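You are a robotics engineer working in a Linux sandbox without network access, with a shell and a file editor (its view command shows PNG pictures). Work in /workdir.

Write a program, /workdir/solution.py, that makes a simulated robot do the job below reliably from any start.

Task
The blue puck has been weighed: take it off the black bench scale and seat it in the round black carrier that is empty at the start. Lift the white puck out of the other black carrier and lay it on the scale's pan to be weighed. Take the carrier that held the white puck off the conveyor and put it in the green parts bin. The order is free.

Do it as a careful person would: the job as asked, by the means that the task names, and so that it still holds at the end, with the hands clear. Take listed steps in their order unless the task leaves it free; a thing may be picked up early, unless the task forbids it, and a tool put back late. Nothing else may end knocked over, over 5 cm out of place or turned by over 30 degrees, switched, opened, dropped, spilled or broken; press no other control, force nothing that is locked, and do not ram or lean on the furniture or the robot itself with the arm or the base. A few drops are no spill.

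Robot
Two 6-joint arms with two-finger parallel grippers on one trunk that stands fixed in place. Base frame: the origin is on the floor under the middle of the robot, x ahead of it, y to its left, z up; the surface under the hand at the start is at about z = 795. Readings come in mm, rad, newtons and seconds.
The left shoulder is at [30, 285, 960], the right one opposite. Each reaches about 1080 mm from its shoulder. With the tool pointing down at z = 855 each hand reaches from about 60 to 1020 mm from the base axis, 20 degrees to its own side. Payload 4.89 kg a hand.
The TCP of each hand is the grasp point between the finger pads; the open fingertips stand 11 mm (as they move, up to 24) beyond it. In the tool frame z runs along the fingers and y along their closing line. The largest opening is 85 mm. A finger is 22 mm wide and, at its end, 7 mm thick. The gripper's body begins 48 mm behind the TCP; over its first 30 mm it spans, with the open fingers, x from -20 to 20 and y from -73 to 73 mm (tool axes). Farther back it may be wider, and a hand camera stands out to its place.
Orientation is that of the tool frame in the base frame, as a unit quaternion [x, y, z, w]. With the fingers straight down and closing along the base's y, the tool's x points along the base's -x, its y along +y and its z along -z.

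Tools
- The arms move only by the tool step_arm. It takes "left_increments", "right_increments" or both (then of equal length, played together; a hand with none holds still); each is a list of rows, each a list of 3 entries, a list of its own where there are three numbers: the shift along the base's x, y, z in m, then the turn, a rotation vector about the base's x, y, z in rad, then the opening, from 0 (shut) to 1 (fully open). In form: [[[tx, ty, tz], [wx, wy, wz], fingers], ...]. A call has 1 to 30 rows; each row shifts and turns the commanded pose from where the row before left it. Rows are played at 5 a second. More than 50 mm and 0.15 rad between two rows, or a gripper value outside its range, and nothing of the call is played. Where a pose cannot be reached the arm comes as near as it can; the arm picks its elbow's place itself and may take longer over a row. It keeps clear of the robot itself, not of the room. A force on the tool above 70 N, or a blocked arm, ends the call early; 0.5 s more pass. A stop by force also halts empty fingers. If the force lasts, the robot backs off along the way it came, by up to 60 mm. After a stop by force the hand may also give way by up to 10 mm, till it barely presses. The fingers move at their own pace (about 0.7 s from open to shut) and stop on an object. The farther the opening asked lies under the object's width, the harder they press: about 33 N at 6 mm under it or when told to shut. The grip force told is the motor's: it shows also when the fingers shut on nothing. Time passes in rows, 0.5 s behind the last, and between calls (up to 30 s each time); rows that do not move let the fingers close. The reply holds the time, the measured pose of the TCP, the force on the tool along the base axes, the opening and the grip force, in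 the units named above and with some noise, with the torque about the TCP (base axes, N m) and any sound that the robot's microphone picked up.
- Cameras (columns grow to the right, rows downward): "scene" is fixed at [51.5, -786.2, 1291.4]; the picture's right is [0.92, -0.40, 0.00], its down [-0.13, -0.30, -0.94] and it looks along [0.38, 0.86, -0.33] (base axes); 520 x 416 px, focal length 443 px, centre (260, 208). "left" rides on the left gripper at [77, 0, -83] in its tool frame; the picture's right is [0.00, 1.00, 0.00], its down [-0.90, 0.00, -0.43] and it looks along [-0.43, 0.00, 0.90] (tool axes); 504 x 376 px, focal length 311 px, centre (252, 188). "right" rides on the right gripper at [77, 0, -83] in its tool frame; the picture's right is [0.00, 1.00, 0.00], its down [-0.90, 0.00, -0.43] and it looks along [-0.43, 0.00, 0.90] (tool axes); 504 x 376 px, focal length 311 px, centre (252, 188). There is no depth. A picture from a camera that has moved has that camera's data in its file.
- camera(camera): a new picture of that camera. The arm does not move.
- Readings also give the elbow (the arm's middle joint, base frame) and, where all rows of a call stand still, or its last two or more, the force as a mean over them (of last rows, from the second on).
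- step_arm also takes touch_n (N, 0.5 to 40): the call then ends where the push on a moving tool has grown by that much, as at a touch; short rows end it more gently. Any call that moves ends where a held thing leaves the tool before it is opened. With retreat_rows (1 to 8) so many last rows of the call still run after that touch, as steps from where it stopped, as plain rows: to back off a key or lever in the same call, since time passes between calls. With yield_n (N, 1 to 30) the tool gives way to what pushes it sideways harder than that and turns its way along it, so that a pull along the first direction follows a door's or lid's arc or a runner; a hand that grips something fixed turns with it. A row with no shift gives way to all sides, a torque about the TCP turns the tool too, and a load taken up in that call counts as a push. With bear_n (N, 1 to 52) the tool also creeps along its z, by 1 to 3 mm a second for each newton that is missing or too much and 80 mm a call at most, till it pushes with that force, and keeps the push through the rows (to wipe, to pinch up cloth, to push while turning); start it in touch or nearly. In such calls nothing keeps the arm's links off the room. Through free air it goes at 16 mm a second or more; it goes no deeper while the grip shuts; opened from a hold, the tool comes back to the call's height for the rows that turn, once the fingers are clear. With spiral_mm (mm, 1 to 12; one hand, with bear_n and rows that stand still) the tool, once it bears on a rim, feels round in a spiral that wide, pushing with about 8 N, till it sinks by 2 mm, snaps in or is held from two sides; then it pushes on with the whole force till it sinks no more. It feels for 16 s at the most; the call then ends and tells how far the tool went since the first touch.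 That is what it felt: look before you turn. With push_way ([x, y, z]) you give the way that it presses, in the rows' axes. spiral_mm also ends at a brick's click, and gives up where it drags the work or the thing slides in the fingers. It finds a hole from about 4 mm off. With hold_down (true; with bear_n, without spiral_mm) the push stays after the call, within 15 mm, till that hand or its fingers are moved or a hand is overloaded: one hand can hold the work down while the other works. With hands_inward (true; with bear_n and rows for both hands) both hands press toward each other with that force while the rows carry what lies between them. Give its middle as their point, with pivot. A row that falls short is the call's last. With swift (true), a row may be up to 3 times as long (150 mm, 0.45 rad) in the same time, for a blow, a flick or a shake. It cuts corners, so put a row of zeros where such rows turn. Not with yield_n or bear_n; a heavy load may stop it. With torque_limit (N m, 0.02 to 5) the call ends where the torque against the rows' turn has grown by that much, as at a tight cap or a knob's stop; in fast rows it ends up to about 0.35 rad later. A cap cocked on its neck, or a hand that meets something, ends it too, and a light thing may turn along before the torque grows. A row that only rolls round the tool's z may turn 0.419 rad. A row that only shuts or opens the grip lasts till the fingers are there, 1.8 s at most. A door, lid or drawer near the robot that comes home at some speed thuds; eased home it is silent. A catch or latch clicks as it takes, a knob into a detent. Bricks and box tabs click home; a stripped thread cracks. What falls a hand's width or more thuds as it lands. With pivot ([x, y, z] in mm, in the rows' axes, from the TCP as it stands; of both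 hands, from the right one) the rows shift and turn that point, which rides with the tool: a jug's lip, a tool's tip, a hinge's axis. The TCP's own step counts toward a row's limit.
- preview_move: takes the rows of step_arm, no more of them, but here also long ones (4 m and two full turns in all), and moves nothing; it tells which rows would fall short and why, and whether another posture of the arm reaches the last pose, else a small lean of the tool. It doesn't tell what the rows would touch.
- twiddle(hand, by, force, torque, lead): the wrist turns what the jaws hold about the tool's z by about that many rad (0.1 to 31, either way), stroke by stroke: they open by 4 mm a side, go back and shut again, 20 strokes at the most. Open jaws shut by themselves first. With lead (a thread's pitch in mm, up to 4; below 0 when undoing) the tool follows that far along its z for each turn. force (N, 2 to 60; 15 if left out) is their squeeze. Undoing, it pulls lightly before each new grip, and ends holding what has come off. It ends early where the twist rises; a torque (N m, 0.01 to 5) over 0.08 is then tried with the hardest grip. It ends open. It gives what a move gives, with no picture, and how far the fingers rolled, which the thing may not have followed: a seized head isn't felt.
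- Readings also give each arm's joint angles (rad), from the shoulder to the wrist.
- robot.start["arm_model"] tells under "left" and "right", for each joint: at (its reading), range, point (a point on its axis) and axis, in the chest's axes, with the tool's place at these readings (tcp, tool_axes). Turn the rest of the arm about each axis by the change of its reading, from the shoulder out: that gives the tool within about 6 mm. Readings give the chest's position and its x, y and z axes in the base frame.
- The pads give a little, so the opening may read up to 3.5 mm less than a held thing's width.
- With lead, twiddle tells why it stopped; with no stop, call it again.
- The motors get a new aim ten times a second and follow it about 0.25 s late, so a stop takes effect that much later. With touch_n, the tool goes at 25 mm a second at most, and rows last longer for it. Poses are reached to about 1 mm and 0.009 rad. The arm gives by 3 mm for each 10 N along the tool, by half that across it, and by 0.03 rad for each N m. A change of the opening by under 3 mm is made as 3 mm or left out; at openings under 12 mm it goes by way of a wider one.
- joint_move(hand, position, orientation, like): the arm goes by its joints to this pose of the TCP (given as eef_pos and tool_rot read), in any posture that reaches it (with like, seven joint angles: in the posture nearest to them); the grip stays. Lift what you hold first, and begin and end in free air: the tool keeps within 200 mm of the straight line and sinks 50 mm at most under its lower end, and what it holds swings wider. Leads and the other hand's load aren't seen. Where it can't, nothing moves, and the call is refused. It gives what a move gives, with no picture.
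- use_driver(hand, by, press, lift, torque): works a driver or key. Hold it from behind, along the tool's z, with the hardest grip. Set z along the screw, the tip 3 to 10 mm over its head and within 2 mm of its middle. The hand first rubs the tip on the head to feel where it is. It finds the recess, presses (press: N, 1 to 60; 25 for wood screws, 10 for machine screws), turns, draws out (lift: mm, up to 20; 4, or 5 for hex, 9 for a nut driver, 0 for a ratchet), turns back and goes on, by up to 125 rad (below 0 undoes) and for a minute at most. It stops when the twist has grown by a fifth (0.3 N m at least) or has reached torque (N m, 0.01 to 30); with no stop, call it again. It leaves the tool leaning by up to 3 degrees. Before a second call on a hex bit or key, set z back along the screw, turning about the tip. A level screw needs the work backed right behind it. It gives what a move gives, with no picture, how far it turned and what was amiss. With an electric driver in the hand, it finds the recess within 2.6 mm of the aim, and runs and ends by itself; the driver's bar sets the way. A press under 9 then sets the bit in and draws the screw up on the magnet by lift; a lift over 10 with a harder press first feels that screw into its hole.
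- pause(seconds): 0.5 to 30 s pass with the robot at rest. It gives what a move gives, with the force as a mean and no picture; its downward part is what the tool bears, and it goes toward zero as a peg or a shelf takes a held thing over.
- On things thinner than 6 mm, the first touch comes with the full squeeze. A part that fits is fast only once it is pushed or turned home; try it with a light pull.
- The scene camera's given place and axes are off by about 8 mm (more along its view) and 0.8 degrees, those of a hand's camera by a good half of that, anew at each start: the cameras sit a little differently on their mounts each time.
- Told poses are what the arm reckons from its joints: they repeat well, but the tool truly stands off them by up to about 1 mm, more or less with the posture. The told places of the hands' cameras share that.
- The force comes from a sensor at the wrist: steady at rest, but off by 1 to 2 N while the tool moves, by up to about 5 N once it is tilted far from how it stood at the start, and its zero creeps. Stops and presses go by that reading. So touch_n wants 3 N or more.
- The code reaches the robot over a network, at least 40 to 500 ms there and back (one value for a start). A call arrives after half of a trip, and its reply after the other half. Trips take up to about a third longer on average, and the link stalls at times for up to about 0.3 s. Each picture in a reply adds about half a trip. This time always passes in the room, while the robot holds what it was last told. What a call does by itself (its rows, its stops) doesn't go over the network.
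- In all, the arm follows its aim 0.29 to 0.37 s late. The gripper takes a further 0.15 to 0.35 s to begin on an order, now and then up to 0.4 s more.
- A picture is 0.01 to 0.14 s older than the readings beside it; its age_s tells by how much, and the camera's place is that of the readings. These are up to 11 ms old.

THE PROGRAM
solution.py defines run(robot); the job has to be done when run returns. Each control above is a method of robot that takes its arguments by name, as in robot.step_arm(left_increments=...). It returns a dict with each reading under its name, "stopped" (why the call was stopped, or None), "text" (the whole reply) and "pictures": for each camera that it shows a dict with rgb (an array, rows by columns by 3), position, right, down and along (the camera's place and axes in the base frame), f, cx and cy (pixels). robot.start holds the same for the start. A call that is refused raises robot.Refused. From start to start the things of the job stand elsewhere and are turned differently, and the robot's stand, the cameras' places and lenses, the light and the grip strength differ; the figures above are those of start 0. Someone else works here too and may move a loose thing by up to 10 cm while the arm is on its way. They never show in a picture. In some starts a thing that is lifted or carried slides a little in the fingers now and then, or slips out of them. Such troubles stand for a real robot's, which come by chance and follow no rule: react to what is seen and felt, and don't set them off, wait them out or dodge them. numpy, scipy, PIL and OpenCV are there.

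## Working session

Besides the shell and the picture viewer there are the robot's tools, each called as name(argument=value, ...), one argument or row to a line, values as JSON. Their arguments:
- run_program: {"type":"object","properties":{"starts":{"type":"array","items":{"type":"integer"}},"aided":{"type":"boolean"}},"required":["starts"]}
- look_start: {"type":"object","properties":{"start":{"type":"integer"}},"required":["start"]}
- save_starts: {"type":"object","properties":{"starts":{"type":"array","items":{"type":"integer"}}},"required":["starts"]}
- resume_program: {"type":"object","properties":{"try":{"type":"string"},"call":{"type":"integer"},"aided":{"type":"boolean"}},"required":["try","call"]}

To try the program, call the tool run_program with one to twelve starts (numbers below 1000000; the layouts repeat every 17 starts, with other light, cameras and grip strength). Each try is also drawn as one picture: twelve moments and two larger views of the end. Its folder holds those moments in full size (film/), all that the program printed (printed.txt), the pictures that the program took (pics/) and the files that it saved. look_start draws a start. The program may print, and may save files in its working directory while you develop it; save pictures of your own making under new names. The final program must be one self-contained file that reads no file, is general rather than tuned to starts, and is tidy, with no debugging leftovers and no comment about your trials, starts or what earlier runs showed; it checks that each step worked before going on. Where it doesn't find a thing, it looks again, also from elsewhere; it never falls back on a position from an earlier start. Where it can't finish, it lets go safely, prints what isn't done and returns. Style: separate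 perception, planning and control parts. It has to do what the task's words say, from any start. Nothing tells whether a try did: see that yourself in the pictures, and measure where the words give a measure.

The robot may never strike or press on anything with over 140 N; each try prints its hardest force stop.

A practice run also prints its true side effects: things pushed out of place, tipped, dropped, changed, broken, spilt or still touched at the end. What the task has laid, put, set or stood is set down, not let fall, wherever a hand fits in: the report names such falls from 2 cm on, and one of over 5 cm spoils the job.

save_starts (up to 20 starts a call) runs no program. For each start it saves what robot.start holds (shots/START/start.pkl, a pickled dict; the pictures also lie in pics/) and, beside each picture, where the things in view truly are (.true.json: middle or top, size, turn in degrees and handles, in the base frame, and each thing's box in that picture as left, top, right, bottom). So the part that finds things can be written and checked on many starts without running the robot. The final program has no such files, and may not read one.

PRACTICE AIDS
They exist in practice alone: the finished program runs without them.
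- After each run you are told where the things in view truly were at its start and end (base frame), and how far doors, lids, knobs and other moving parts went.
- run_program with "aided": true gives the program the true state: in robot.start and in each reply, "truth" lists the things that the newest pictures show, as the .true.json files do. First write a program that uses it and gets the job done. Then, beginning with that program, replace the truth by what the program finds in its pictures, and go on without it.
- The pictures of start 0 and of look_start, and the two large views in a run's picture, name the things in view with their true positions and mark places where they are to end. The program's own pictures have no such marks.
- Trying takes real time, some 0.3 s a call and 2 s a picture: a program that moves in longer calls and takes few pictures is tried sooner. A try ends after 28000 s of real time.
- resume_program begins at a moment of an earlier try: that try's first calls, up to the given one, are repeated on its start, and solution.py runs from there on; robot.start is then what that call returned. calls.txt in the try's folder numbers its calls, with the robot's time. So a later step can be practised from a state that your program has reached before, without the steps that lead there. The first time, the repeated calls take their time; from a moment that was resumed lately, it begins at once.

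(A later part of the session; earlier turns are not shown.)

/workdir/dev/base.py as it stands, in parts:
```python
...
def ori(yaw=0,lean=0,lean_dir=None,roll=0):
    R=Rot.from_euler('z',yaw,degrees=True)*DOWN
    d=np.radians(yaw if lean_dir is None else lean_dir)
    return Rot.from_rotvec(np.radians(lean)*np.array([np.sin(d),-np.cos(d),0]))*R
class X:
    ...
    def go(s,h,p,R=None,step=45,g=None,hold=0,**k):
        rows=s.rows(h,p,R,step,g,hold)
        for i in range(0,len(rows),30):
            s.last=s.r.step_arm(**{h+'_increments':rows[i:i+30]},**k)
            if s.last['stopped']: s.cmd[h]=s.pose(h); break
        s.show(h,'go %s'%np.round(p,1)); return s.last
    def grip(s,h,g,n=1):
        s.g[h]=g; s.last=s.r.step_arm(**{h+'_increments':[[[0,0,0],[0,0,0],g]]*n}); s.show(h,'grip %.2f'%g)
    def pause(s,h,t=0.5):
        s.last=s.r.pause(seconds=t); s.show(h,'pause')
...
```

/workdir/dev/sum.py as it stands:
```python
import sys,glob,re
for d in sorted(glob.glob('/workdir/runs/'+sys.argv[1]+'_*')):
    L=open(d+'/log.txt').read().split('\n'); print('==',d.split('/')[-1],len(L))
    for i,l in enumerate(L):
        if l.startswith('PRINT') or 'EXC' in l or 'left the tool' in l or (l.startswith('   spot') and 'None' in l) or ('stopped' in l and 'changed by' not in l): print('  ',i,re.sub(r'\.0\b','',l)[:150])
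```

```bash
cd /workdir; python3 dev/sum.py 008; cat dev/lg.py dev/vp.py dev/lib.py; ls runs
```

```text
== 008_start0 152
   4    spot carrier on the table None 0.3s
   22    spot carrier on the table None 0.4s
   26    spot carrier on the table None 0.5s
   29    spot carrier on the table None 0.4s
   95 101 t136 left 3  [758.4, 92.7, 1012.9] yaw -60 tip 0 F [0.1, -0.1, -0.5] o 0 stopped in row 3 (left hand): the held thing left the tool; the commanded
   96 PRINT Setback: the conveyor's carrier slipped out of the fingers.
   150 PRINT All three steps are done.
== 008_start1 169
   37 39 t40.5 right 8  [454.9, -151.6, 861.6] yaw 0 tip 0 F [0.8, -0.6, 0.4] o 60.5 stopped in row 6 (right hand): the held thing left the tool; the comman
   38 PRINT Setback: the blue puck slipped out of the fingers.
   54 56 t59.4 right 5  [450.7, -212.9, 856.7] yaw 0 tip 0 F [1, 0.6, 0.7] o 63.7 stopped in row 5 (right hand): the held thing left the tool; the commanded
   55 PRINT Setback: the blue puck slipped out of the fingers.
   117 121 t145 left 3  [808.2, 190.7, 1013.7] yaw -60 tip 0 F [0.2, -0.1, 0.6] o 0 stopped in row 3 (left hand): the held thing left the tool; the commanded
   118 PRINT Setback: the conveyor's carrier slipped out of the fingers.
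   167 PRINT All three steps are done.
== 008_start3 151
   53 56 t72.5 left 22  [543.7, -85, 1001.1] yaw 0 tip 0 F [1.1, 0.3, 0.7] o 14 stopped in row 17 (left hand): the held thing left the tool; the commanded p
   54 PRINT Setback: the white puck slipped out of the fingers.
   99 105 t145.9 left 3  [807.7, 186.7, 1013.2] yaw 60 tip 0 F [0.1, -0.4, -0.1] o 0 stopped in row 3 (left hand): the held thing left the tool; the command
   100 PRINT Setback: the conveyor's carrier slipped out of the fingers.
   149 PRINT All three steps are done.
== 008_start5 122
   120 PRINT All three steps are done.
== 008_start6 976
   103 PRINT Setback: there is no room to set the conveyor's carrier down.
   120 PRINT Setback: there is no room to set the conveyor's carrier down.
   229    spot conveyor's carrier None 0.6s
   282    spot conveyor's carrier None 0.8s
   310    spot conveyor's carrier None 0.5s
   352    spot conveyor's carrier None 0.6s
   382    spot conveyor's carrier None 0.7s
   393    spot conveyor's carrier None 0.6s
   404    spot conveyor's carrier None 0.4s
   432    spot conveyor's carrier None 0.9s
   465    spot conveyor's carrier None 0.5s
   476    spot conveyor's carrier None 0.4s
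   487    spot conveyor's carrier None 0.4s
   488 PRINT Setback: the conveyor's carrier is nowhere to be seen.
   505 PRINT Setback: there is no room to set the conveyor's carrier down.
   648    spot conveyor's carrier None 0.6s
   769    spot conveyor's carrier None 0.7s
   811    spot conveyor's carrier None 0.6s
   841    spot conveyor's carrier None 0.8s
   852    spot conveyor's carrier None 0.5s
   863    spot conveyor's carrier None 0.5s
   891    spot conveyor's carrier None 0.4s
   924    spot conveyor's carrier None 0.6s
   935    spot conveyor's carrier None 0.7s
   946    spot conveyor's carrier None 0.5s
   947 PRINT Setback: the conveyor's carrier is nowhere to be seen.
   964 PRINT Setback: there is no room to set the conveyor's carrier down.
   974 PRINT Not done: putting the conveyor's carrier in the bin.
== 008_start7 116
   114 PRINT All three steps are done.
== 008_start8 143
   87 PRINT Setback: the conveyor's carrier did not come to rest where it should.
   112 116 t163.5 left 4 {'touch_n': 4} [473.9, 176.4, 840.3] yaw 15 tip 13 F [-0.2, -0.4, 0.8] o 0 stopped in row 4 (left hand): the held thing left the too
   113 PRINT Setback: the conveyor's carrier slipped out of the fingers.
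   141 PRINT All three steps are done.
== 008_start9 132
   54 57 t62 left 22  [841.1, 109.5, 1009] yaw 0 tip 0 F [0.2, -0.1, -0.3] o 0 stopped in row 1 (left hand): the held thing left the tool; the commanded pos
   55 PRINT Setback: the white puck slipped out of the fingers.
   101 105 t131.5 left 30 {'touch_n': 4} [375.8, 294, 880.3] yaw 58 tip 13 F [0.4, 0.7, 0.9] o 0 stopped in row 27 (left hand): the held thing left the tool;
   102 PRINT Setback: the conveyor's carrier slipped out of the fingers.
   130 PRINT All three steps are done.
import sys,re
L=open('/workdir/runs/'+sys.argv[1]+'/log.txt').read().split('\n')
for i in range(int(sys.argv[2]),min(len(L),int(sys.argv[3]))):
    l=re.sub(r'\.0\b','',L[i]).replace(', ',',').replace("{'touch_n': 4}",'T').replace('the force on the tool changed by as much as was a','touch')
    l=re.sub(r'stopped in row (\d+) \(\w+ hand\):',r'@\1',l); l=re.sub(r' (S|bin|carrier)\[[^]]*\]','',l) if len(sys.argv)<5 else l
    print(i,l[:190])
from lib import *
def V(run,n,keep=False):
    r=pickle.load(open(f'/workdir/runs/{run}/v{n:03d}.pkl','rb')); v=S.View(r['picture'],S.Pose(*r['tool']),S.Pose(*r['mount']),r['opening'])
    if keep: v.hidden=np.unpackbits(r['hidden']).reshape(v.hidden.shape)
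    return v,r
if __name__=='__main__':
    ims=[]
    for a in sys.argv[1:]:
        run,ns=a.split(':')
        for n in ns.split(','):
            v,r=V(run,int(n)); im=v.picture['rgb'][:,:,::-1].copy(); cv2.putText(im,f'{run} {n}',(5,18),0,0.5,(0,255,255),2); ims.append(im)
    sheet(ims,min(3,len(ims)) if len(ims)!=4 else 2)
import sys,glob,pickle,json,numpy as np,cv2,types
def load(parts=None):
    src=''.join(open(f).read() for f in sorted(glob.glob('/workdir/src/[0-8]*.py')))
    m=types.ModuleType('sol'); sys.modules['sol']=m; exec(compile(src,'sol','exec'),m.__dict__); return m
S=load()
from scipy.spatial.transform import Rotation as Rot
def rec(f):
    r=pickle.load(open(f,'rb')); h=f[:-4].split('_')[-1]; return r,h,r['pictures'][h]
def toolpose(r,h): return S.Pose(np.array(r[h+'_eef_pos']),Rot.from_quat(r[h+'_tool_rot']).as_matrix())
def told_mount(run,h):
    ms=[]
    for f in sorted(glob.glob(f'{run}/p*_{h}.pkl')):
        r,h,p=rec(f); ms.append(toolpose(r,h).inverse()@S.camera_pose(p))
    return S.Pose(np.median([m.origin for m in ms],0),Rot.from_matrix([m.axes for m in ms]).mean().as_matrix())
def view(f,told,mount):
    r,h,p=rec(f); return S.View(p,S.camera_pose(p)@told.inverse(),mount,r[h+'_opening']),r
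def truth_discs(r):
    out=[];n=0
    for t in r.get('truth',[]):
        if t['name']=='puck': out.append(('puck',np.array(t['centre'],float),t['tilt'],t))
        if t['name'] in('puck carrier','carrier') and 'centre' in t: out.append(('carrier',np.array(t['centre'],float),t['tilt'],t))
    return out
def draw(v,discs,tag=''):
    im=v.picture['rgb'][:,:,::-1].copy(); im[v.hidden>0]=im[v.hidden>0]//2+np.array([40,0,40],np.uint8)
    for d in discs:
        px,n,sh=S.disc_outline(v,d)
        for q in px[sh]: cv2.circle(im,tuple(np.round(q).astype(int).tolist()),1,{'blue puck':(0,255,255),'white puck':(0,0,255),'carrier':(0,255,0)}[d.kind.name],-1)
    cv2.putText(im,tag,(5,18),0,0.5,(0,255,255),2); return im
def sheet(ims,cols=3,name='/workdir/dev/z.png',k=1):
    ims=list(ims)
    while len(ims)%cols: ims.append(ims[0]*0)
    im=np.vstack([np.hstack(ims[i:i+cols]) for i in range(0,len(ims),cols)])
    cv2.imwrite(name,cv2.resize(im,None,fx=k,fy=k,interpolation=cv2.INTER_AREA if k<1 else cv2.INTER_CUBIC))
002_start15
003_start15
004_start0
004_start1
004_start2
005_start10
005_start3
005_start4
005_start5
005_start6
005_start7
005_start8
005_start9
006_start6
007_start4
008_start0
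008_start1
008_start3
008_start5
008_start6
008_start7
008_start8
008_start9
```

```bash
cd /workdir; python3 dev/lg.py 008_start3 44 150; tail -5 runs/008_start3/printed.txt; ls runs/008_start3
```

```text
44 47 PIC 9 left [816,165,1156.6]  | puck[483,-320,812] puck[846,164,963] K[846,164,952] K[483,-320,801]
45    spot white puck [846.6,164.3,961.6] tilt 0 sup 1.00 0.0s
46 49 t59.1 left 4  [846.4,164.2,1010.1] yaw 0 tip 0 F [-0.1,0.3,0.7] o 85.2 
47 50 PIC 10 left [846.5,164.1,1009.2]  | puck[483,-320,812] puck[846,164,963] K[846,164,952] K[483,-320,801]
48    spot white puck [846.2,163.7,961.9] tilt 0 sup 1.00 0.0s
49 51 t60.4 left 1  [845.9,163.8,1009.4] yaw 0 tip 0 F [0.2,-0.2,0.7] o 85.2 
50 52 t63.9 left 13 T [845.8,164,972.9] yaw 0 tip 0 F [-0.4,-0.4,0.5] o 85.2 
51 53 t66 left 1  [845.9,164,973.4] yaw 0 tip 0 F [-0.2,-0.2,0.8] o 76 
52 54 t67.5 left 3  [846,163.9,1008.9] yaw 0 tip 0 F [-0.2,0.4,-0.8] o 76 
53 56 t72.5 left 22  [543.7,-85,1001.1] yaw 0 tip 0 F [1.1,0.3,0.7] o 14 @17 the held thing left the tool; the commanded pose 
54 PRINT Setback: the white puck slipped out of the fingers.
55 57 t74.5 left 1  [543.5,-85.1,1001.2] yaw 0 tip 0 F [0.6,0.3,0.6] o 84.8 
56 58 pause {'seconds': 1} 
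57 60 t80 left 14  [524,210,1206.9] yaw -90 tip 29 F [-0.3,-0.8,0.5] o 84.8 
58 62 t83.9 right 14  [551.4,-85.8,1012] yaw 0 tip 0 F [0.1,-0.2,-0.3] o 84.8 
59 63 PIC 11 right [551.3,-85.9,1012.1]  | puck[483,-320,812] puck[566,-60,822] K[846,164,952] K[483,-320,801]
60    spot white puck [567.7,-60.4,822.4] tilt 0 sup 0.97 0.8s
61 65 t86.5 right 3  [506.9,-88.1,1098.1] yaw 0 tip 0 F [0.1,-0.3,-0.4] o 84.8 
62 66 PIC 12 right [507.3,-88.2,1098]  | puck[483,-320,812] puck[566,-60,822] K[846,164,952] K[483,-320,801]
63    spot scale [522.5,-86.1,795] yaw -0.2 0.4s
64 68 t91.2 right 14  [524.1,-386.3,1215.9] yaw 90 tip 29 F [0.8,0.4,1.7] o 84.8 
65 70 t95.8 left 17  [567.5,-59.4,870.5] yaw 0 tip 0 F [0.1,-0.1,0.8] o 84.8 
66 71 PIC 13 left [567.2,-59.5,870.5]  | puck[483,-320,812] puck[566,-60,822] K[846,164,952] K[483,-320,801]
67    spot white puck [566.3,-60,821.7] tilt 0 sup 0.97 0.0s
68 72 t97.2 left 1  [566.6,-60.1,868.7] yaw 0 tip 0 F [-0.5,0.4,1] o 84.8 
69 73 t100.4 left 12 T [566.3,-60,832.4] yaw 0 tip 0 F [-0.2,0.6,1] o 84.8 
70 74 t102.5 left 1  [566.4,-60,832.7] yaw 0 tip 0 F [0.2,0.7,1.2] o 75.7 
71 75 t104 left 3  [566.3,-60,868.9] yaw 0 tip 0 F [-0.4,0.3,-0.9] o 75.7 
72 77 t105.4 left 2  [540.6,-86.3,869.6] yaw 0 tip 0 F [-0.4,0.1,-1.1] o 75.7 
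73 78 PIC 14 right [524.8,-387.7,1215.3]  | puck[483,-320,812] puck[540,-86,860] K[846,164,952] K[483,-320,801]
74    spot scale [520.7,-81.6,795] yaw -0.4 1.0s
75 79 PIC 15 left [540.7,-86.4,868.9] held [0,0.1,10.9] tilt 0 sup 0.98 | puck[483,-320,812] puck[540,-86,859] K[846,164,952] K[483,-320,801]
76 80 t109.7 left 10 T [540.8,-86.1,832.7] yaw 0 tip 0 F [0.2,0.1,0.9] o 75.7 @10 touch
77 81 t111.2 left 1  [540.8,-86.1,832.6] yaw 0 tip 0 F [-0.4,0.7,0.3] o 84.8 
78 82 t112.6 left 3  [540.9,-86.2,868.4] yaw 0 tip 0 F [0,0.4,0.8] o 84.8 
79 84 t117.2 left 17  [521,214.8,1206.5] yaw -90 tip 29 F [-0.6,-0.4,0.7] o 84.8 
80 86 t121.2 right 14  [546.2,-85,1029.6] yaw 0 tip 0 F [0.3,-0.5,0.1] o 84.8 
81 87 PIC 16 right [546.3,-85,1029.3]  | puck[483,-320,812] puck[540,-86,822] K[846,164,952] K[483,-320,801]
82    spot white puck [541.8,-86.7,822.8] tilt 0 sup 1.00 0.0s
83 89 t122.9 right 2  [505,-83.4,1098] yaw 0 tip 0 F [0.5,-0.2,0.3] o 84.8 
84 90 PIC 17 right [505.3,-83.7,1098.2]  | puck[483,-320,812] puck[540,-86,822] K[846,164,952] K[483,-320,801]
85    spot scale [522.5,-86,795] yaw -0.2 0.4s
86 92 t127.3 right 14  [522.7,-387,1216.3] yaw 90 tip 29 F [0.9,0.5,1.2] o 84.8 
87 93 preview left left hand would fall short: row 3,4 (row 3: joint 3 at its end (1 is at the shoulder); short by 20 mm and 0.087 rad; no clear posture reaches the l
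88 95 t131.4 left 14  [815.5,164.1,1143.3] yaw 0 tip 12 F [-0.5,-0.6,-0.2] o 84.8 
89 96 PIC 18 left [815.7,164.1,1143.2]  | puck[483,-320,812] puck[540,-86,822] K[846,164,952] K[483,-320,801]
90    spot conveyor's carrier [846.5,164.3,951.4] tilt 0 sup 0.93 0.0s
91 97 t134 left 1  [815.4,164.2,1143.5] yaw 0 tip 12 F [-0.8,-0.4,-0.2] o 25.6 
92 99 t136.9 left 9  [808.3,186.6,1013.1] yaw 60 tip 0 F [0.6,0,0.6] o 25.6 
93 100 PIC 19 left [808.5,186.2,1013.2]  | puck[483,-320,812] puck[540,-86,822] K[846,164,952] K[483,-320,801]
94    spot conveyor's carrier [846.3,164,951.2] tilt 0 sup 0.95 0.0s
95 101 t138.2 left 1  [808,186.6,1013.2] yaw 60 tip 0 F [-0.2,0.2,0.4] o 25.6 
96 102 t142 left 14 T [808.1,186.3,976.9] yaw 60 tip 0 F [-0.3,0.1,0.9] o 25.6 @14 touch
97 103 t143 left 1  [808.1,186.3,976.9] yaw 60 tip 0 F [0,0.3,0.7] o 25.6 
98 104 t144.6 left 1  [808.2,186.2,977.4] yaw 60 tip 0 F [0.3,-0.3,1.9] o 11.2 
99 105 t145.9 left 3  [807.7,186.7,1013.2] yaw 60 tip 0 F [0.1,-0.4,-0.1] o 0 @3 the held thing left the tool; the commanded pose i
100 PRINT Setback: the conveyor's carrier slipped out of the fingers.
101 106 t147.6 left 1  [807.7,186.5,1013.5] yaw 60 tip 0 F [-0.1,0,-0.1] o 20 
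102 107 pause {'seconds': 1} 
103 108 preview left left hand would fall short: row 2,3 (row 2: joint 3 at its end (1 is at the shoulder); short by 28 mm and 0.209 rad; no clear posture reaches the l
104 110 t152.3 left 9  [813.3,164.9,1142.9] yaw 0 tip 12 F [-0.5,-0.2,-0.5] o 20 
105 111 t154.3 left 1  [813.3,165,1142.9] yaw 0 tip 12 F [-0.4,-0.3,-0.5] o 84.8 
106 112 PIC 20 left [813.7,164.9,1142.9]  | puck[483,-320,812] puck[540,-86,822] K[846,166,952] K[483,-320,801]
107    spot conveyor's carrier [846.4,166.6,951.7] tilt 0 sup 0.94 0.0s
108 113 t156.8 left 1  [813.3,165,1143] yaw 0 tip 12 F [-0.5,-0.4,-0.4] o 25.2 
109 115 t159.7 left 9  [808.4,188.6,1013.4] yaw 59 tip 0 F [0,0.2,0.9] o 25.2 
110 116 PIC 21 left [808.6,188.5,1013.3]  | puck[483,-320,812] puck[540,-86,822] K[846,166,952] K[483,-320,801]
111    spot conveyor's carrier [845.7,166.6,951.4] tilt 0 sup 0.95 0.0s
112 117 t160.9 left 1  [807.5,188.4,1013.1] yaw 60 tip 0 F [-0.2,-0.5,0.6] o 25.2 
113 118 t164.7 left 14 T [807.3,188.4,976.8] yaw 60 tip 0 F [0,0.2,1.5] o 25.2 @14 touch
114 119 t165.7 left 1  [807.4,188.3,976.8] yaw 60 tip 0 F [-0.1,0.2,0.8] o 25.2 
115 120 t167.4 left 1  [807.3,188.2,977.2] yaw 60 tip 0 F [-0.8,0.1,0.7] o 11.6 
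116 121 t168.8 left 3  [807.5,188.4,1013.4] yaw 60 tip 0 F [0,0,-1.4] o 11.6 
117 123 t173.6 left 15  [488,161.3,1006.2] yaw 18 tip 13 F [0.4,0.4,-0.9] o 11.6 
118 124 PIC 22 left [488,161.4,1006.2] held [-1.3,-43.8,26] tilt 0 sup 0.93 | puck[483,-320,812] puck[540,-86,822] K[500,126,972]13 K[483,-320,801]
119    spot bin [488.8,155.4,795] yaw 107.2 0.2s
120 125 t180.9 left 30 T [488.1,161.3,859.6] yaw 17 tip 13 F [0.2,0.9,-0.4] o 11.6 
121 126 t182.5 left 4 T [488.5,161.1,847.9] yaw 17 tip 12 F [0.5,0.9,-0.7] o 11.6 @4 touchs
122 127 t183.9 left 1  [487.9,160.6,848.3] yaw 17 tip 12 F [0.6,0.6,0.5] o 24.8 
123 128 t185.4 left 3  [488,161.5,884.7] yaw 17 tip 12 F [0.4,0.6,0] o 24.8 
124 130 t187.4 left 5  [508.3,124.7,1007] yaw 0 tip 0 F [0.4,0.2,0.1] o 24.8 
125 131 t189.5 left 1  [508.6,124.8,1007.9] yaw 0 tip 0 F [-0.1,0.3,0.1] o 84.8 
126 132 PIC 23 left [508.4,124.8,1007.6]  | puck[483,-320,812] puck[540,-86,822] K[500,126,805] K[483,-320,801]
127    spot conveyor's carrier [500.1,126.8,806.4] tilt 0 sup 1.00 0.1s
128 134 t191.9 left 5  [459.4,156.3,1178.7] yaw 0 tip 0 F [0.2,0,-0.1] o 84.8 
129 135 PIC 24 left [459.4,156.3,1178.5]  | puck[483,-320,812] puck[540,-86,822] K[500,126,805] K[483,-320,801]
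130    spot bin [489.7,154.9,795] yaw 107.1 0.2s
131 137 t196.2 left 14  [524.6,210.4,1206.9] yaw -90 tip 29 F [-0.7,-0.9,0] o 84.8 
132 139 t200 right 14  [502.2,-321.4,979.4] yaw 0 tip 0 F [0.4,-0.3,-0.1] o 84.8 
133 140 PIC 25 right [501.9,-321,979.1]  | puck[483,-320,812] puck[540,-86,822] K[500,126,805] K[483,-320,801]
134    spot blue puck [484.3,-320.4,812.2] tilt 0 sup 0.97 0.0s
135 142 t202.6 right 6  [549.1,-87.8,1029.8] yaw 0 tip 0 F [0.3,0,-0.9] o 84.8 
136 143 PIC 26 right [549.4,-88,1030]  | puck[483,-320,812] puck[540,-86,822] K[500,126,805] K[483,-320,801]
137    spot white puck [542,-86.8,822.9] tilt 0 sup 1.00 0.0s
138 145 t204.3 right 2  [506,-87.7,1098.1] yaw 0 tip 0 F [0.4,-0.8,-0.5] o 84.8 
139 146 PIC 27 right [506.2,-87.5,1098.2]  | puck[483,-320,812] puck[540,-86,822] K[500,126,805] K[483,-320,801]
140    spot scale [522.2,-85.7,795] yaw -0.2 0.3s
141 148 t208.7 right 14  [523.1,-387.2,1215.4] yaw 90 tip 29 F [0.4,0.3,0.8] o 84.8 
142 150 t212.5 left 14  [507.5,128.3,1000.5] yaw 0 tip 0 F [0.3,-0.1,0.3] o 84.8 
143 151 PIC 28 left [507.2,128.2,1000.5]  | puck[483,-320,812] puck[540,-86,822] K[500,126,805] K[483,-320,801]
144    spot conveyor's carrier [500,126.6,806.4] tilt 0 sup 1.00 0.0s
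145 153 t215 left 5  [462.1,155.6,1178.8] yaw 0 tip 0 F [0.2,0.1,-0.4] o 84.8 
146 154 PIC 29 left [462.3,155.4,1178.3]  | puck[483,-320,812] puck[540,-86,822] K[500,126,805] K[483,-320,801]
147    spot bin [490,155,795] yaw 107.5 0.2s
148 156 t219.2 left 14  [522.9,211.7,1207.6] yaw -90 tip 29 F [-0.8,-0.3,0.1] o 84.8 
149 PRINT All three steps are done.
Setback: the white puck slipped out of the fingers.
Setback: the conveyor's carrier slipped out of the fingers.
All three steps are done.
calls.txt
film
film.png
log.txt
pics
printed.txt
solution.py
v000.pkl
v001.pkl
v002.pkl
v003.pkl
v004.pkl
v005.pkl
v006.pkl
v007.pkl
v008.pkl
v009.pkl
v010.pkl
v011.pkl
v012.pkl
v013.pkl
v014.pkl
v015.pkl
v016.pkl
v017.pkl
v018.pkl
v019.pkl
v020.pkl
v021.pkl
v022.pkl
v023.pkl
v024.pkl
v025.pkl
v026.pkl
v027.pkl
v028.pkl
v029.pkl
```

```bash
cd /workdir; python3 dev/lg.py 008_start6 62 122; echo; python3 dev/lg.py 008_start8 72 142
```

```text
62 66 PIC 13 right [590.3,-81.2,1029.7]  | puck[607,-272,812] puck[591,-85,822] K[896,164,952] K[606,-272,801]
63    spot white puck [591.6,-85.1,824.4] tilt 0 sup 1.00 0.0s
64 68 t86.8 right 2  [546.8,-74,1099.4] yaw 0 tip 0 F [-0.3,-0.8,-0.2] o 85 
65 69 PIC 14 right [546.4,-73.7,1100]  | puck[607,-272,812] puck[591,-85,822] K[896,164,952] K[606,-272,801]
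66    spot scale [571.6,-85.3,795] yaw -0.1 0.5s
67 71 t91.2 right 14  [566.4,-393.7,1212.9] yaw 90 tip 29 F [-0.7,-0.4,0.3] o 85 
68 72 preview left left hand would fall short: row 3,4 (row 3: joint 3 at its end (1 is at the shoulder); short by 61 mm and 0.297 rad; no clear posture reaches the l
69 74 t95.5 left 14  [858.6,163.2,1156.6] yaw 0 tip 12 F [1,-0.6,0.4] o 85 
70 75 PIC 15 left [859.5,162.9,1156.4]  | puck[607,-272,812] puck[591,-85,822] K[896,164,952] K[606,-272,801]
71    spot conveyor's carrier [897.5,164.9,951.3] tilt 0 sup 0.93 0.0s
72 76 t97.9 left 1  [858.5,163.2,1156.6] yaw 0 tip 12 F [0.6,-0.7,0.3] o 25.4 
73 78 t100.7 left 9  [859.7,186.4,1012.7] yaw 60 tip 0 F [0,-1,1] o 25.4 
74 79 PIC 16 left [859.8,186.5,1012.4]  | puck[607,-272,812] puck[591,-85,822] K[922,173,952] K[606,-272,801]
75    spot conveyor's carrier [919.4,172.8,951.7] tilt 0 sup 0.94 0.5s
76 81 t103 left 1  [880.8,194.6,1013.1] yaw 60 tip 0 F [-0.5,-0.4,-0.1] o 25.4 
77 82 PIC 17 left [880.9,194.7,1013.1]  | puck[607,-272,812] puck[591,-85,822] K[943,181,952] K[606,-272,801]
78    spot conveyor's carrier [943.8,181.6,951.4] tilt 0 sup 0.96 0.4s
79 84 t105.2 left 1  [905.5,202.8,1013.5] yaw 60 tip 0 F [-0.6,-0.7,-0.5] o 25.4 
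80 85 PIC 18 left [905.3,203.6,1013]  | puck[607,-272,812] puck[591,-85,822] K[943,181,952] K[606,-272,801]
81    spot conveyor's carrier [943.5,181.6,951.9] tilt 0 sup 0.95 0.0s
82 86 t106.6 left 1  [905.1,203.5,1013] yaw 60 tip 0 F [0.3,-0.8,0.4] o 25.4 
83 87 t110.7 left 14 T [905.5,203.3,977.6] yaw 60 tip 0 F [0.4,-1.3,1] o 25.4 @14 touch
84 88 t111.6 left 1  [905.5,203.3,977.6] yaw 60 tip 0 F [0.2,-1.2,0.3] o 25.4 
85 89 t113.2 left 1  [905.4,203.2,978.1] yaw 60 tip 0 F [0.5,-1.6,2.5] o 11.3 
86 90 t114.8 left 3  [903.8,203.8,1013] yaw 60 tip 0 F [0.3,-0.4,-1.4] o 11.3 
87 91 preview left left hand would fall short: row 1 (row 1: joint 3 at its end (1 is at the shoulder); short by 67 mm and 0 rad; another posture of the arm reaches 
88 92 preview left left hand would fall short: row 1 (row 1: joint 3 at its end (1 is at the shoulder); short by 67 mm and 0 rad; another posture of the arm reaches 
89 93 preview left left hand would fall short: row 1 (row 1: joint 3 at its end (1 is at the shoulder); short by 67 mm and 0 rad; another posture of the arm reaches 
90 94 preview left left hand would fall short: row 1,2 (row 1: joint 3 at its end (1 is at the shoulder); short by 67 mm and 0 rad; another posture of the arm reach
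91 95 preview left left hand would fall short: row 1,2 (row 1: joint 3 at its end (1 is at the shoulder); short by 67 mm and 0 rad; another posture of the arm reach
92 96 preview left left hand would fall short: row 1,2 (row 1: joint 3 at its end (1 is at the shoulder); short by 67 mm and 0 rad; another posture of the arm reach
93 97 preview left left hand would fall short: row 1,2 (row 1: joint 3 at its end (1 is at the shoulder); short by 67 mm and 0 rad; another posture of the arm reach
94 98 preview left left hand would fall short: row 1,2 (row 1: joint 3 at its end (1 is at the shoulder); short by 67 mm and 0 rad; another posture of the arm reach
95 99 preview left left hand would fall short: row 1 (row 1: joint 3 at its end (1 is at the shoulder); short by 67 mm and 0 rad; another posture of the arm reaches 
96 100 preview left left hand would fall short: row 1 (row 1: joint 3 at its end (1 is at the shoulder); short by 61 mm and 0 rad; another posture of the arm reaches 
97 101 preview left left hand would fall short: row 1 (row 1: joint 3 at its end (1 is at the shoulder); short by 61 mm and 0 rad; another posture of the arm reaches 
98 102 preview left left hand would fall short: row 1 (row 1: joint 3 at its end (1 is at the shoulder); short by 61 mm and 0 rad; another posture of the arm reaches 
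99 103 preview left left hand would fall short: row 1 (row 1: joint 3 at its end (1 is at the shoulder); short by 55 mm and 0 rad; another posture of the arm reaches 
100 104 preview left left hand would fall short: row 1 (row 1: joint 3 at its end (1 is at the shoulder); short by 55 mm and 0 rad; another posture of the arm reaches 
101 105 preview left left hand would fall short: row 1 (row 1: joint 3 at its end (1 is at the shoulder); short by 55 mm and 0 rad; another posture of the arm reaches 
102 106 preview left left hand would fall short: row 1 (row 1: joint 3 at its end (1 is at the shoulder); short by 61 mm and 0 rad; another posture of the arm reaches 
103 PRINT Setback: there is no room to set the conveyor's carrier down.
104 107 preview left left hand would fall short: row 1 (row 1: joint 3 at its end (1 is at the shoulder); short by 55 mm and 0 rad; another posture of the arm reaches 
105 108 preview left left hand would fall short: row 1 (row 1: joint 3 at its end (1 is at the shoulder); short by 55 mm and 0 rad; another posture of the arm reaches 
106 109 preview left left hand would fall short: row 1 (row 1: joint 3 at its end (1 is at the shoulder); short by 55 mm and 0 rad; another posture of the arm reaches 
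107 110 preview left left hand would fall short: row 1 (row 1: joint 3 at its end (1 is at the shoulder); short by 55 mm and 0 rad; another posture of the arm reaches 
108 111 preview left left hand would fall short: row 1 (row 1: joint 3 at its end (1 is at the shoulder); short by 55 mm and 0 rad; another posture of the arm reaches 
109 112 preview left left hand would fall short: row 1 (row 1: joint 3 at its end (1 is at the shoulder); short by 55 mm and 0 rad; another posture of the arm reaches 
110 113 preview left left hand would fall short: row 1 (row 1: joint 3 at its end (1 is at the shoulder); short by 55 mm and 0 rad; another posture of the arm reaches 
111 114 preview left left hand would fall short: row 1 (row 1: joint 3 at its end (1 is at the shoulder); short by 55 mm and 0 rad; another posture of the arm reaches 
112 115 preview left left hand would fall short: row 1 (row 1: joint 3 at its end (1 is at the shoulder); short by 55 mm and 0 rad; another posture of the arm reaches 
113 116 preview left left hand would fall short: row 1 (row 1: joint 3 at its end (1 is at the shoulder); short by 55 mm and 0 rad; another posture of the arm reaches 
114 117 preview left left hand would fall short: row 1 (row 1: joint 3 at its end (1 is at the shoulder); short by 55 mm and 0 rad; another posture of the arm reaches 
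115 118 preview left left hand would fall short: row 1 (row 1: joint 3 at its end (1 is at the shoulder); short by 55 mm and 0 rad; another posture of the arm reaches 
116 119 preview left left hand would fall short: row 1 (row 1: joint 3 at its end (1 is at the shoulder); short by 55 mm and 0 rad; another posture of the arm reaches 
117 120 preview left left hand would fall short: row 1 (row 1: joint 3 at its end (1 is at the shoulder); short by 55 mm and 0 rad; another posture of the arm reaches 
118 121 preview left left hand would fall short: row 1 (row 1: joint 3 at its end (1 is at the shoulder); short by 55 mm and 0 rad; another posture of the arm reaches 
119 122 preview left left hand would fall short: row 1 (row 1: joint 3 at its end (1 is at the shoulder); short by 55 mm and 0 rad; another posture of the arm reaches 
120 PRINT Setback: there is no room to set the conveyor's carrier down.
121 123 preview left left hand would fall short: row 1,2,3,4 (row 1: joint 3 at its end (1 is at the shoulder); short by 73 mm and 0 rad; no clear posture reaches t

72    spot conveyor's carrier [848.4,163.6,951.1] tilt 0 sup 0.92 0.0s
73 77 t95.8 left 1  [816,164,1152.8] yaw 0 tip 12 F [-0.7,-0.7,-0.1] o 24.8 
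74 79 t98.4 left 9  [810.4,141.3,1012.8] yaw -60 tip 0 F [-0.2,-1.1,0.3] o 24.8 
75 80 PIC 16 left [811,141.3,1012.6]  | puck[575,-271,812] puck[535,-85,822] K[846,164,952] K[576,-272,801]
76    spot conveyor's carrier [846.8,162.9,951.2] tilt 0 sup 0.92 0.0s
77 81 t99.5 left 1  [807.6,141.2,1012] yaw -60 tip 0 F [-0.2,-1.1,-0.1] o 24.8 
78 82 t103.1 left 14 T [809.4,141.7,977] yaw -60 tip 0 F [-0.6,-1,0.5] o 24.8 @14 touch
79 83 t104 left 1  [809.4,141.7,977] yaw -60 tip 0 F [-0.6,-0.9,0.3] o 24.8 
80 84 t105.3 left 1  [809.2,141.6,977.9] yaw -61 tip 0 F [-2,-0.9,2.3] o 11.2 
81 85 t106.6 left 3  [809.3,141.5,1013.7] yaw -60 tip 0 F [-0.5,-1.1,-1.6] o 11.2 
82 87 t111.3 left 16  [477.1,164,1007.2] yaw 16 tip 13 F [0,-0.8,-0.7] o 11.2 
83 88 PIC 17 left [477.5,163.8,1007] held [-2,43.9,26.1] tilt 0 sup 0.80 | puck[575,-271,812] puck[535,-85,822] K[468,200,972]13 K[576,-272,801]
84    spot bin [473.4,170.6,795] yaw -74.6 0.4s
85 89 t118.9 left 30 T [477.4,163.9,860.5] yaw 16 tip 13 F [-0.8,-0.6,-0.8] o 11.2 
86 90 t120.4 left 4 T [478.3,163,842.5] yaw 16 tip 13 F [0,-1.7,2.9] o 11.6 
87 PRINT Setback: the conveyor's carrier did not come to rest where it should.
88 92 t125.7 left 21  [337.8,36.4,862] yaw 0 tip 0 F [-0.6,-1.2,-0.5] o 11.6 
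89 93 t128.2 left 10 T [337.8,36.8,827.8] yaw 0 tip 0 F [-0.6,-1.1,-1.2] o 11.2 @9 touchs
90 94 t129.5 left 1  [337.8,36.7,828.1] yaw 0 tip 0 F [-0.5,-0.9,0] o 24.8 
91 95 t130.8 left 3  [337.6,36.4,864.6] yaw 0 tip 0 F [-1.1,-0.4,-0.5] o 24.8 
92 97 t132.4 left 4  [350.2,82.2,1006.3] yaw 0 tip 0 F [-1,-1.2,-0.2] o 24.8 
93 98 t134.3 left 1  [350,82.2,1006.3] yaw 0 tip 0 F [-0.6,-1.3,-0.2] o 84.8 
94 99 PIC 18 left [350.2,82.3,1006.4]  | puck[575,-271,812] puck[535,-85,822] K[339,80,801] K[576,-272,801]
95    spot conveyor's carrier [341.1,79.8,800.5] tilt 0 sup 1.00 0.0s
96 101 t136.5 left 6  [448.7,172,1188.2] yaw 0 tip 0 F [-0.2,-1.1,0] o 84.8 
97 102 PIC 19 left [448.9,172,1188]  | puck[575,-271,812] puck[535,-85,822] K[339,80,801] K[576,-272,801]
98    spot bin [474.8,170.2,795] yaw -74.8 0.2s
99 103 t138.7 left 1  [448.9,171.7,1187.9] yaw 0 tip 0 F [-0.4,-0.9,-0.4] o 24.8 
100 105 t142 left 12  [302.7,102,862.4] yaw 60 tip 0 F [0.1,-1.2,0.4] o 24.8 
101 106 PIC 20 left [302.9,101.6,862.4]  | puck[575,-271,812] puck[535,-85,822] K[339,80,801] K[576,-272,801]
102    spot conveyor's carrier [339.5,80.6,801.6] tilt 0 sup 0.93 0.0s
103 107 t143.1 left 1  [301.9,102.8,863.5] yaw 60 tip 0 F [-0.7,-0.8,-0.2] o 24.8 
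104 108 t146.7 left 14 T [301.9,102.7,826.7] yaw 60 tip 0 F [-0.8,0,0.7] o 24.8 @14 touch
105 109 t147.6 left 1  [302,102.7,826.8] yaw 60 tip 0 F [-0.6,0.1,0.6] o 24.8 
106 110 t148.9 left 1  [301.8,102.7,827.2] yaw 60 tip 0 F [-0.5,0.2,0] o 12.1 
107 111 t150.2 left 3  [301.5,103,863.4] yaw 60 tip 0 F [-0.6,-0.3,-2.2] o 12.1 
108 113 t154.8 left 14  [474.1,176.5,1006.8] yaw 15 tip 13 F [-1.1,-0.4,-1.3] o 11.6 
109 114 PIC 21 left [473.4,176.7,1006.5] held [-1.5,-44,29.4] tilt 3 sup 0.89 | puck[575,-271,812] puck[535,-85,822] K[484,142,968]16 K[576,-272,801]
110    spot bin [472.7,170.9,795] yaw -74.1 0.2s
111 115 t161.9 left 30 T [473.4,176.7,859.3] yaw 15 tip 13 F [-0.5,-0.6,-0.5] o 11.6 
112 116 t163.5 left 4 T [473.9,176.4,840.3] yaw 15 tip 13 F [-0.2,-0.4,0.8] o 0 @4 the held thing left the tool; the commanded pose i
113 PRINT Setback: the conveyor's carrier slipped out of the fingers.
114 117 t165 left 1  [473.9,176.4,840.3] yaw 15 tip 13 F [-0.4,-0.4,0.9] o 20.7 
115 118 pause {'seconds': 1} 
116 120 t168.4 left 5  [495.4,143.5,1006.4] yaw 0 tip 0 F [-0.3,-0.2,-0.4] o 20.7 
117 121 t170.1 left 1  [495.4,143.3,1006.3] yaw 0 tip 0 F [-0.4,-0.2,-0.3] o 85.2 
118 122 PIC 22 left [495.5,143.3,1006.1]  | puck[575,-271,812] puck[535,-85,822] K[483,147,805] K[576,-272,801]
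119    spot conveyor's carrier [484.7,146.3,806.2] tilt 0 sup 1.00 0.0s
120 124 t172.1 left 5  [448.1,171.9,1188.9] yaw 0 tip 0 F [-0.9,-0.1,0.4] o 85.2 
121 125 PIC 23 left [447.8,172.1,1188.9]  | puck[575,-271,812] puck[535,-85,822] K[483,147,805] K[576,-272,801]
122    spot bin [474.5,169.7,795] yaw -74.7 0.3s
123 127 t176.2 left 14  [519.4,213.7,1217] yaw -90 tip 29 F [-1.3,-1.4,0] o 85.2 
124 129 t179.8 right 14  [579.9,-269.8,980.6] yaw 0 tip 0 F [-0.1,-0.3,0] o 85.2 
125 130 PIC 24 right [579.9,-270,980.2]  | puck[575,-271,812] puck[535,-85,822] K[483,147,805] K[576,-272,801]
126    spot blue puck [574.2,-271,812.4] tilt 0 sup 0.88 0.0s
127 132 t181.9 right 5  [530.2,-83.9,1029.6] yaw 0 tip 0 F [0.1,-0.5,0.1] o 85.2 
128 133 PIC 25 right [530.4,-83.8,1029.3]  | puck[575,-271,812] puck[535,-85,822] K[483,147,805] K[576,-272,801]
129    spot white puck [534.2,-85.1,822.9] tilt 0 sup 1.00 0.0s
130 135 t183.3 right 2  [492.2,-84.6,1097.9] yaw 0 tip 0 F [0.1,-0.2,-0.4] o 85.2 
131 136 PIC 26 right [492.1,-84.5,1097.5]  | puck[575,-271,812] puck[535,-85,822] K[483,147,805] K[576,-272,801]
132    spot scale [518.5,-85.1,795] yaw 0 0.4s
133 138 t187.4 right 14  [516.4,-395,1209.4] yaw 90 tip 29 F [-0.7,0.2,1.3] o 85.2 
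134 140 t191.1 left 14  [495.5,147.9,1010.8] yaw 0 tip 0 F [0.1,-0.4,0.8] o 85.2 
135 141 PIC 27 left [495.9,148,1011]  | puck[575,-271,812] puck[535,-85,822] K[483,147,805] K[576,-272,801]
136    spot conveyor's carrier [484.8,146.3,806.6] tilt 0 sup 0.99 0.0s
137 143 t193.1 left 5  [449.2,171.3,1188.3] yaw 0 tip 0 F [-1.1,-0.8,-0.7] o 85.2 
138 144 PIC 28 left [449.2,171.3,1188.9]  | puck[575,-271,812] puck[535,-85,822] K[483,147,805] K[576,-272,801]
139    spot bin [474.7,170.1,795] yaw -74.8 0.2s
140 146 t197.1 left 14  [519.2,213.3,1216.5] yaw -90 tip 29 F [-2,-1.1,-0.4] o 85.2 
141 PRINT All three steps are done.
```

```bash
cd /workdir; cat dev/base.py; sed -n 50,60p runs/008_start3/calls.txt | cut -c1-200; python3 dev/lg.py 008_start9 94 112
```

```text
import numpy as np, pickle, time
_f=open('log.txt','w')
def print(*a): _f.write(' '.join(str(x) for x in a)+'\n'); _f.flush()
from scipy.spatial.transform import Rotation as Rot
DOWN=Rot.from_quat([0,1,0,0])
def ori(yaw=0,lean=0,lean_dir=None,roll=0):
    R=Rot.from_euler('z',yaw,degrees=True)*DOWN
    d=np.radians(yaw if lean_dir is None else lean_dir)
    return Rot.from_rotvec(np.radians(lean)*np.array([np.sin(d),-np.cos(d),0]))*R
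class X:
    def __init__(s,robot):
        s.r=robot; s.last=robot.start; s.g={'left':1.,'right':1.}; s.n=0; s.truth=robot.start.get('truth'); s.log=[]; s.cmd={h:s.pose(h) for h in s.g}
    def pose(s,h): return np.array(s.last[h+'_eef_pos']),Rot.from_quat(s.last[h+'_tool_rot'])
    def rows(s,h,p,R,step=45,g=None,hold=0):
        p0,R0=s.cmd[h]; s.cmd[h]=(np.array(p,float),R if R is not None else R0); d=np.array(p,float)-p0; w=((R if R is not None else R0)*R0.inv()).as_rotvec()
        n=int(max(1,np.ceil(np.linalg.norm(d)/step),np.ceil(np.linalg.norm(w)/0.14)))
        if g is not None: s.g[h]=g
        return [[list(d/n/1000),list(w/n),s.g[h]]]*n+[[[0,0,0],[0,0,0],s.g[h]]]*hold
    def show(s,h,tag=''):
        r=s.last
        p,R=s.pose(h)
        for t in r.get('truth',[]):
            if t['name'] in ('puck','puck carrier') and np.linalg.norm(t['centre']-p)<70 and r[h+'_opening']<80 and r[h+'_gripper_force']>10: print('INHAND',h,r['time'],t['name'],R.inv().apply(t['centre']-p).round(0),t['tilt'],'at',p.round(),r[h+'_opening'],r[h+'_gripper_force'])
        print(tag,h,'t',r['time'],r[h+'_eef_pos'],r[h+'_tool_rot'],'F',r[h+'_wrist_force'],'T',r[h+'_ft_torque'],'open',r[h+'_opening'],r[h+'_gripper_force'],'stop',(r['stopped'] or '')[:90])
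    def go(s,h,p,R=None,step=45,g=None,hold=0,**k):
        rows=s.rows(h,p,R,step,g,hold)
        for i in range(0,len(rows),30):
            s.last=s.r.step_arm(**{h+'_increments':rows[i:i+30]},**k)
            if s.last['stopped']: s.cmd[h]=s.pose(h); break
        s.show(h,'go %s'%np.round(p,1)); return s.last
    def grip(s,h,g,n=1):
        s.g[h]=g; s.last=s.r.step_arm(**{h+'_increments':[[[0,0,0],[0,0,0],g]]*n}); s.show(h,'grip %.2f'%g)
    def pause(s,h,t=0.5):
        s.last=s.r.pause(seconds=t); s.show(h,'pause')
    def pic(s,c,tag=''):
        r=s.r.camera(camera=c); s.truth=r.get('truth',s.truth)
        pickle.dump({**s.last,**r,'tag':tag},open(f'p{s.n:02d}_{c}.pkl','wb')); print('pic',s.n,c,tag,[(t['name'][:12],t.get('centre'),t.get('tilt')) for t in (s.truth or []) if t['name'] in ('puck','puck carrier','parts bin','bench scale')]); s.n+=1
        return r
50 59.2 s camera
51 60.4 s step_arm
52 63.9 s step_arm
53 66.0 s step_arm
54 67.5 s step_arm
55 68.3 s preview_move
56 72.5 s step_arm
57 74.5 s step_arm
58 76.2 s pause
59 76.4 s preview_move
60 80.0 s step_arm
94 98 t115.7 left 14 T [808.2,135.9,977.5] yaw 60 tip 0 F [0.7,-0.4,1.4] o 25.2 @14 touch
95 99 t116.6 left 1  [808.2,135.8,977.5] yaw 60 tip 0 F [0.7,0,0.5] o 25.2 
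96 100 t118.1 left 1  [808.1,135.8,977.8] yaw 60 tip 0 F [0.2,-0.6,1.6] o 11.1 
97 101 t119.4 left 3  [807.8,135.9,1013] yaw 60 tip 0 F [0.5,0.1,-1.2] o 11.1 
98 103 t125.5 left 21  [375.1,294.2,1008.9] yaw 58 tip 13 F [0.4,1.1,-0.1] o 11.1 
99 104 PIC 19 left [374.9,294.3,1008.5] held [-1.7,-44.3,26.8] tilt 0 sup 0.93 | puck[522,-396,812] puck[537,-136,822] K[407,276,974]13 K[523,-397,801]
100    spot bin [382.8,290.1,795] yaw 148.1 0.2s
101 105 t131.5 left 30 T [375.8,294,880.3] yaw 58 tip 13 F [0.4,0.7,0.9] o 0 @27 the held thing left the tool; the commanded pose 
102 PRINT Setback: the conveyor's carrier slipped out of the fingers.
103 106 t133.2 left 1  [375.7,294,880.2] yaw 58 tip 13 F [0.3,0.7,0.8] o 20 
104 107 pause {'seconds': 1} 
105 109 t137.8 left 11  [411.1,277.9,995.6] yaw 0 tip 0 F [0.4,-0.1,0.3] o 20 
106 110 t139.7 left 1  [411.2,277.9,995.6] yaw 0 tip 0 F [0.6,-0.1,0.3] o 85.1 
107 111 PIC 20 left [410.9,277.5,995.5]  | puck[522,-396,812] puck[537,-136,822] K[402,279,805] K[523,-397,801]
108    spot conveyor's carrier [400.3,280.2,806.4] tilt 0 sup 1.00 0.0s
109 113 t141.6 left 5  [349.4,292.2,1178.3] yaw 0 tip 0 F [0.5,-0.4,-0.3] o 85.1 
110 114 PIC 21 left [349.5,291.8,1178.3]  | puck[522,-396,812] puck[537,-136,822] K[402,279,805] K[523,-397,801]
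111    spot bin [382.8,290.1,795] yaw 148.1 0.0s
```

```bash
cd /workdir; cp solution.py dev/sol_keep.py; cat dev/base.py > solution.py; cat >> solution.py <<'EOF'
def run(robot):
    x=X(robot); h='left'
    x.go(h,[566.3,-60,870],ori(0),g=1)
    x.go(h,[566.3,-60,832.5],step=8)
    x.grip(h,0)
    x.go(h,[566.3,-60,932.5],step=15,hold=3)
    x.go(h,[540.5,-86,868],step=15)
    x.go(h,[540.5,-86,820],step=5,touch_n=4)
    x.grip(h,1)
    x.go(h,[540.5,-86,1000],step=25)
EOF
```

```text
(no output)
```

resume_program(
  try="008_start3",
  call=58,
  aided=true,
)

```text
start 3: the program ran to its end; ended at 93 s after 8 calls; force stops 0; side effects: puck was dropped, not set down; picture: runs/009_start3/film.png
truly, at the start (base frame, mm): puck middle [538.0, -85.0, 822.0], turned -90.0 degrees; carrier top [483.0, -320.0, 803.0], turned -7.0 degrees; puck middle [846.0, 164.0, 963.0], turned -90.0 degrees; bench scale pan top [538.0, -85.0, 813.0], turned -90.0 degrees; puck carrier middle [846.0, 164.0, 952.0], turned -90.0 degrees; good bin top [488.0, 154.0, 799.0], turned -163.0 degrees; parts bin middle [488.0, 154.0, 857.0], turned -163.0 degrees; bench scale tare button middle [434.0, -140.0, 814.0], slid to -0.0 (shut 0.0, open 2.0); start button middle [739.0, -305.0, 874.0], slid to -0.0 (shut 0.0, open 4.0); bench scale middle [520.0, -85.0, 804.0], turned -90.0 degrees; puck carrier middle [483.0, -320.0, 801.0], turned -7.0 degrees; stop button middle [739.0, -367.0, 874.0], slid to -0.0 (shut 0.0, open 4.0)
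truly, at the end (base frame, mm): puck middle [483.0, -320.0, 812.0], turned -90.0 degrees; carrier top [483.0, -320.0, 803.0], turned -7.0 degrees; puck middle [540.0, -86.0, 822.0], turned -83.0 degrees; bench scale pan top [538.0, -85.0, 813.0], turned -90.0 degrees; puck carrier middle [846.0, 164.0, 952.0], turned -90.0 degrees; good bin top [488.0, 154.0, 799.0], turned -163.0 degrees; bench scale middle [520.0, -85.0, 804.0], turned -90.0 degrees; bench scale tare button middle [434.0, -140.0, 814.0], slid to -0.0 (shut 0.0, open 2.0); parts bin middle [488.0, 154.0, 857.0], turned -163.0 degrees; puck carrier middle [483.0, -320.0, 801.0], turned -7.0 degrees; start button middle [739.0, -305.0, 874.0], slid to -0.0 (shut 0.0, open 4.0); stop button middle [739.0, -367.0, 874.0], slid to -0.0 (shut 0.0, open 4.0); direction switch middle [840.0, -320.0, 881.0], turned to -30.0 degrees (shut -30.0, open 30.0); reset button middle [739.0, -429.0, 874.0], slid to -0.0 (shut 0.0, open 4.0); jog button middle [739.0, -491.0, 874.0], slid to -0.0 (shut 0.0, open 4.0)
truly, parts that move: bench scale tare button slides from 0 (shut) to 2 (open) mm: -0 at the start, -0 to -0 on the way, -0 at the end; start button slides from 0 (shut) to 4 (open) mm: -0 at the start, -0 to -0 on the way, -0 at the end; stop button slides from 0 (shut) to 4 (open) mm: -0 at the start, -0 to -0 on the way, -0 at the end; reset button slides from 0 (shut) to 4 (open) mm: -0 at the start, -0 to -0 on the way, -0 at the end; jog button slides from 0 (shut) to 4 (open) mm: -0 at the start, -0 to -0 on the way, -0 at the end; read button slides from 0 (shut) to 4 (open) mm: -0 at the start, -0 to -0 on the way, -0 at the end; direction switch turns from -30 (shut) to 30 (open) degrees: -30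 at the start, -30 to -30 on the way, -30 at the end; camera hold switch turns from -30 (shut) to 30 (open) degrees: -30 at the start, -30 to -30 on the way, -30 at the end
```

```bash
cd /workdir; python3 dev/lg.py 008_start3 18 44; cat dev/base.py > solution.py; cat >> solution.py <<'EOF'
def run(robot):
    robot.pause(seconds=0.5)
EOF
```

```text
18 19 PIC 4 left [814.7,165.4,1156.6]  | puck[538,-85,822] puck[846,164,963] K[846,164,952] K[483,-320,801]
19    spot white puck [846.7,164.5,961.8] tilt 0 sup 1.00 0.0s
20 21 t21.9 left 14  [524,209.8,1207.3] yaw -90 tip 29 F [-0.8,-1.3,0.9] o 85.2 
21 23 t25.9 right 14  [558.4,-87.7,989.4] yaw 0 tip 0 F [-0.1,-0.2,-0.2] o 85.2 
22 24 PIC 5 right [558.6,-87.8,989.6]  | puck[538,-85,822] puck[846,164,963] K[846,164,952] K[483,-320,801]
23    spot blue puck [539.5,-85.4,821.8] tilt 0 sup 1.00 0.0s
24 26 t28.3 right 3  [539.3,-85.4,869.7] yaw 0 tip 0 F [0.6,0,0] o 85.2 
25 27 PIC 6 right [539.4,-85.2,869.7]  | puck[538,-85,822] puck[846,164,963] K[846,164,952] K[483,-320,801]
26    spot blue puck [538.7,-85.3,821.7] tilt 0 sup 1.00 0.0s
27 28 t29.7 right 1  [538.9,-85.5,869] yaw 0 tip 0 F [0.3,-0.2,0.5] o 85.2 
28 29 t33 right 12 T [538.5,-85.4,832.8] yaw 0 tip 0 F [0.8,-0.5,0.2] o 85.2 
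29 30 t35.3 right 1  [538.4,-85.4,833] yaw 0 tip 0 F [0.9,-0.3,0.1] o 76 
30 31 t36.8 right 3  [538.6,-85.5,868.9] yaw 0 tip 0 F [0.1,-0.4,-1.7] o 76 
31 33 t39.9 right 10  [485.7,-321.5,857.6] yaw 0 tip 0 F [0.6,0.2,-1.1] o 76 
32 34 PIC 7 right [485.6,-321.3,857.8] held [0.2,-0,11.3] tilt 0 sup 0.98 | puck[485,-321,847] puck[846,164,963] K[846,164,952] K[483,-320,801]
33    spot carrier on the table [483.4,-320.2,801.5] tilt 0 sup 0.90 0.0s
34 35 t42.2 right 6 T [483.5,-320.3,832.9] yaw 0 tip 0 F [0.7,0.2,-1.1] o 76 
35 36 t44.1 right 5 T [483.3,-320.1,823.2] yaw 0 tip 0 F [1.1,-0.1,0.8] o 76 @5 touch
36 37 t45.5 right 1  [483.3,-320.1,823.2] yaw 0 tip 0 F [0.8,0.1,0.2] o 84.8 
37 38 t47 right 3  [483.4,-320.3,859.1] yaw 0 tip 0 F [0.4,-0.2,-0.2] o 84.8 
38 40 t48.6 right 3  [500.3,-321.6,980.4] yaw 0 tip 0 F [0.3,-0.1,-0.3] o 84.8 
39 41 PIC 8 right [500.3,-321.5,980.3]  | puck[483,-320,812] puck[846,164,963] K[846,164,952] K[483,-320,801]
40    spot blue puck [484,-320.5,812.1] tilt 0 sup 0.96 0.1s
41 43 t52.8 right 14  [524.4,-387.5,1215.1] yaw 90 tip 29 F [0.7,1,1.3] o 84.8 
42 44 preview left left hand would fall short: row 3,4 (row 3: joint 3 at its end (1 is at the shoulder); short by 25 mm and 0.122 rad; no clear posture reaches the l
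43 46 t56.9 left 14  [815.5,165.1,1157.3] yaw 0 tip 12 F [-0.6,-0.3,0.2] o 85.2 
```

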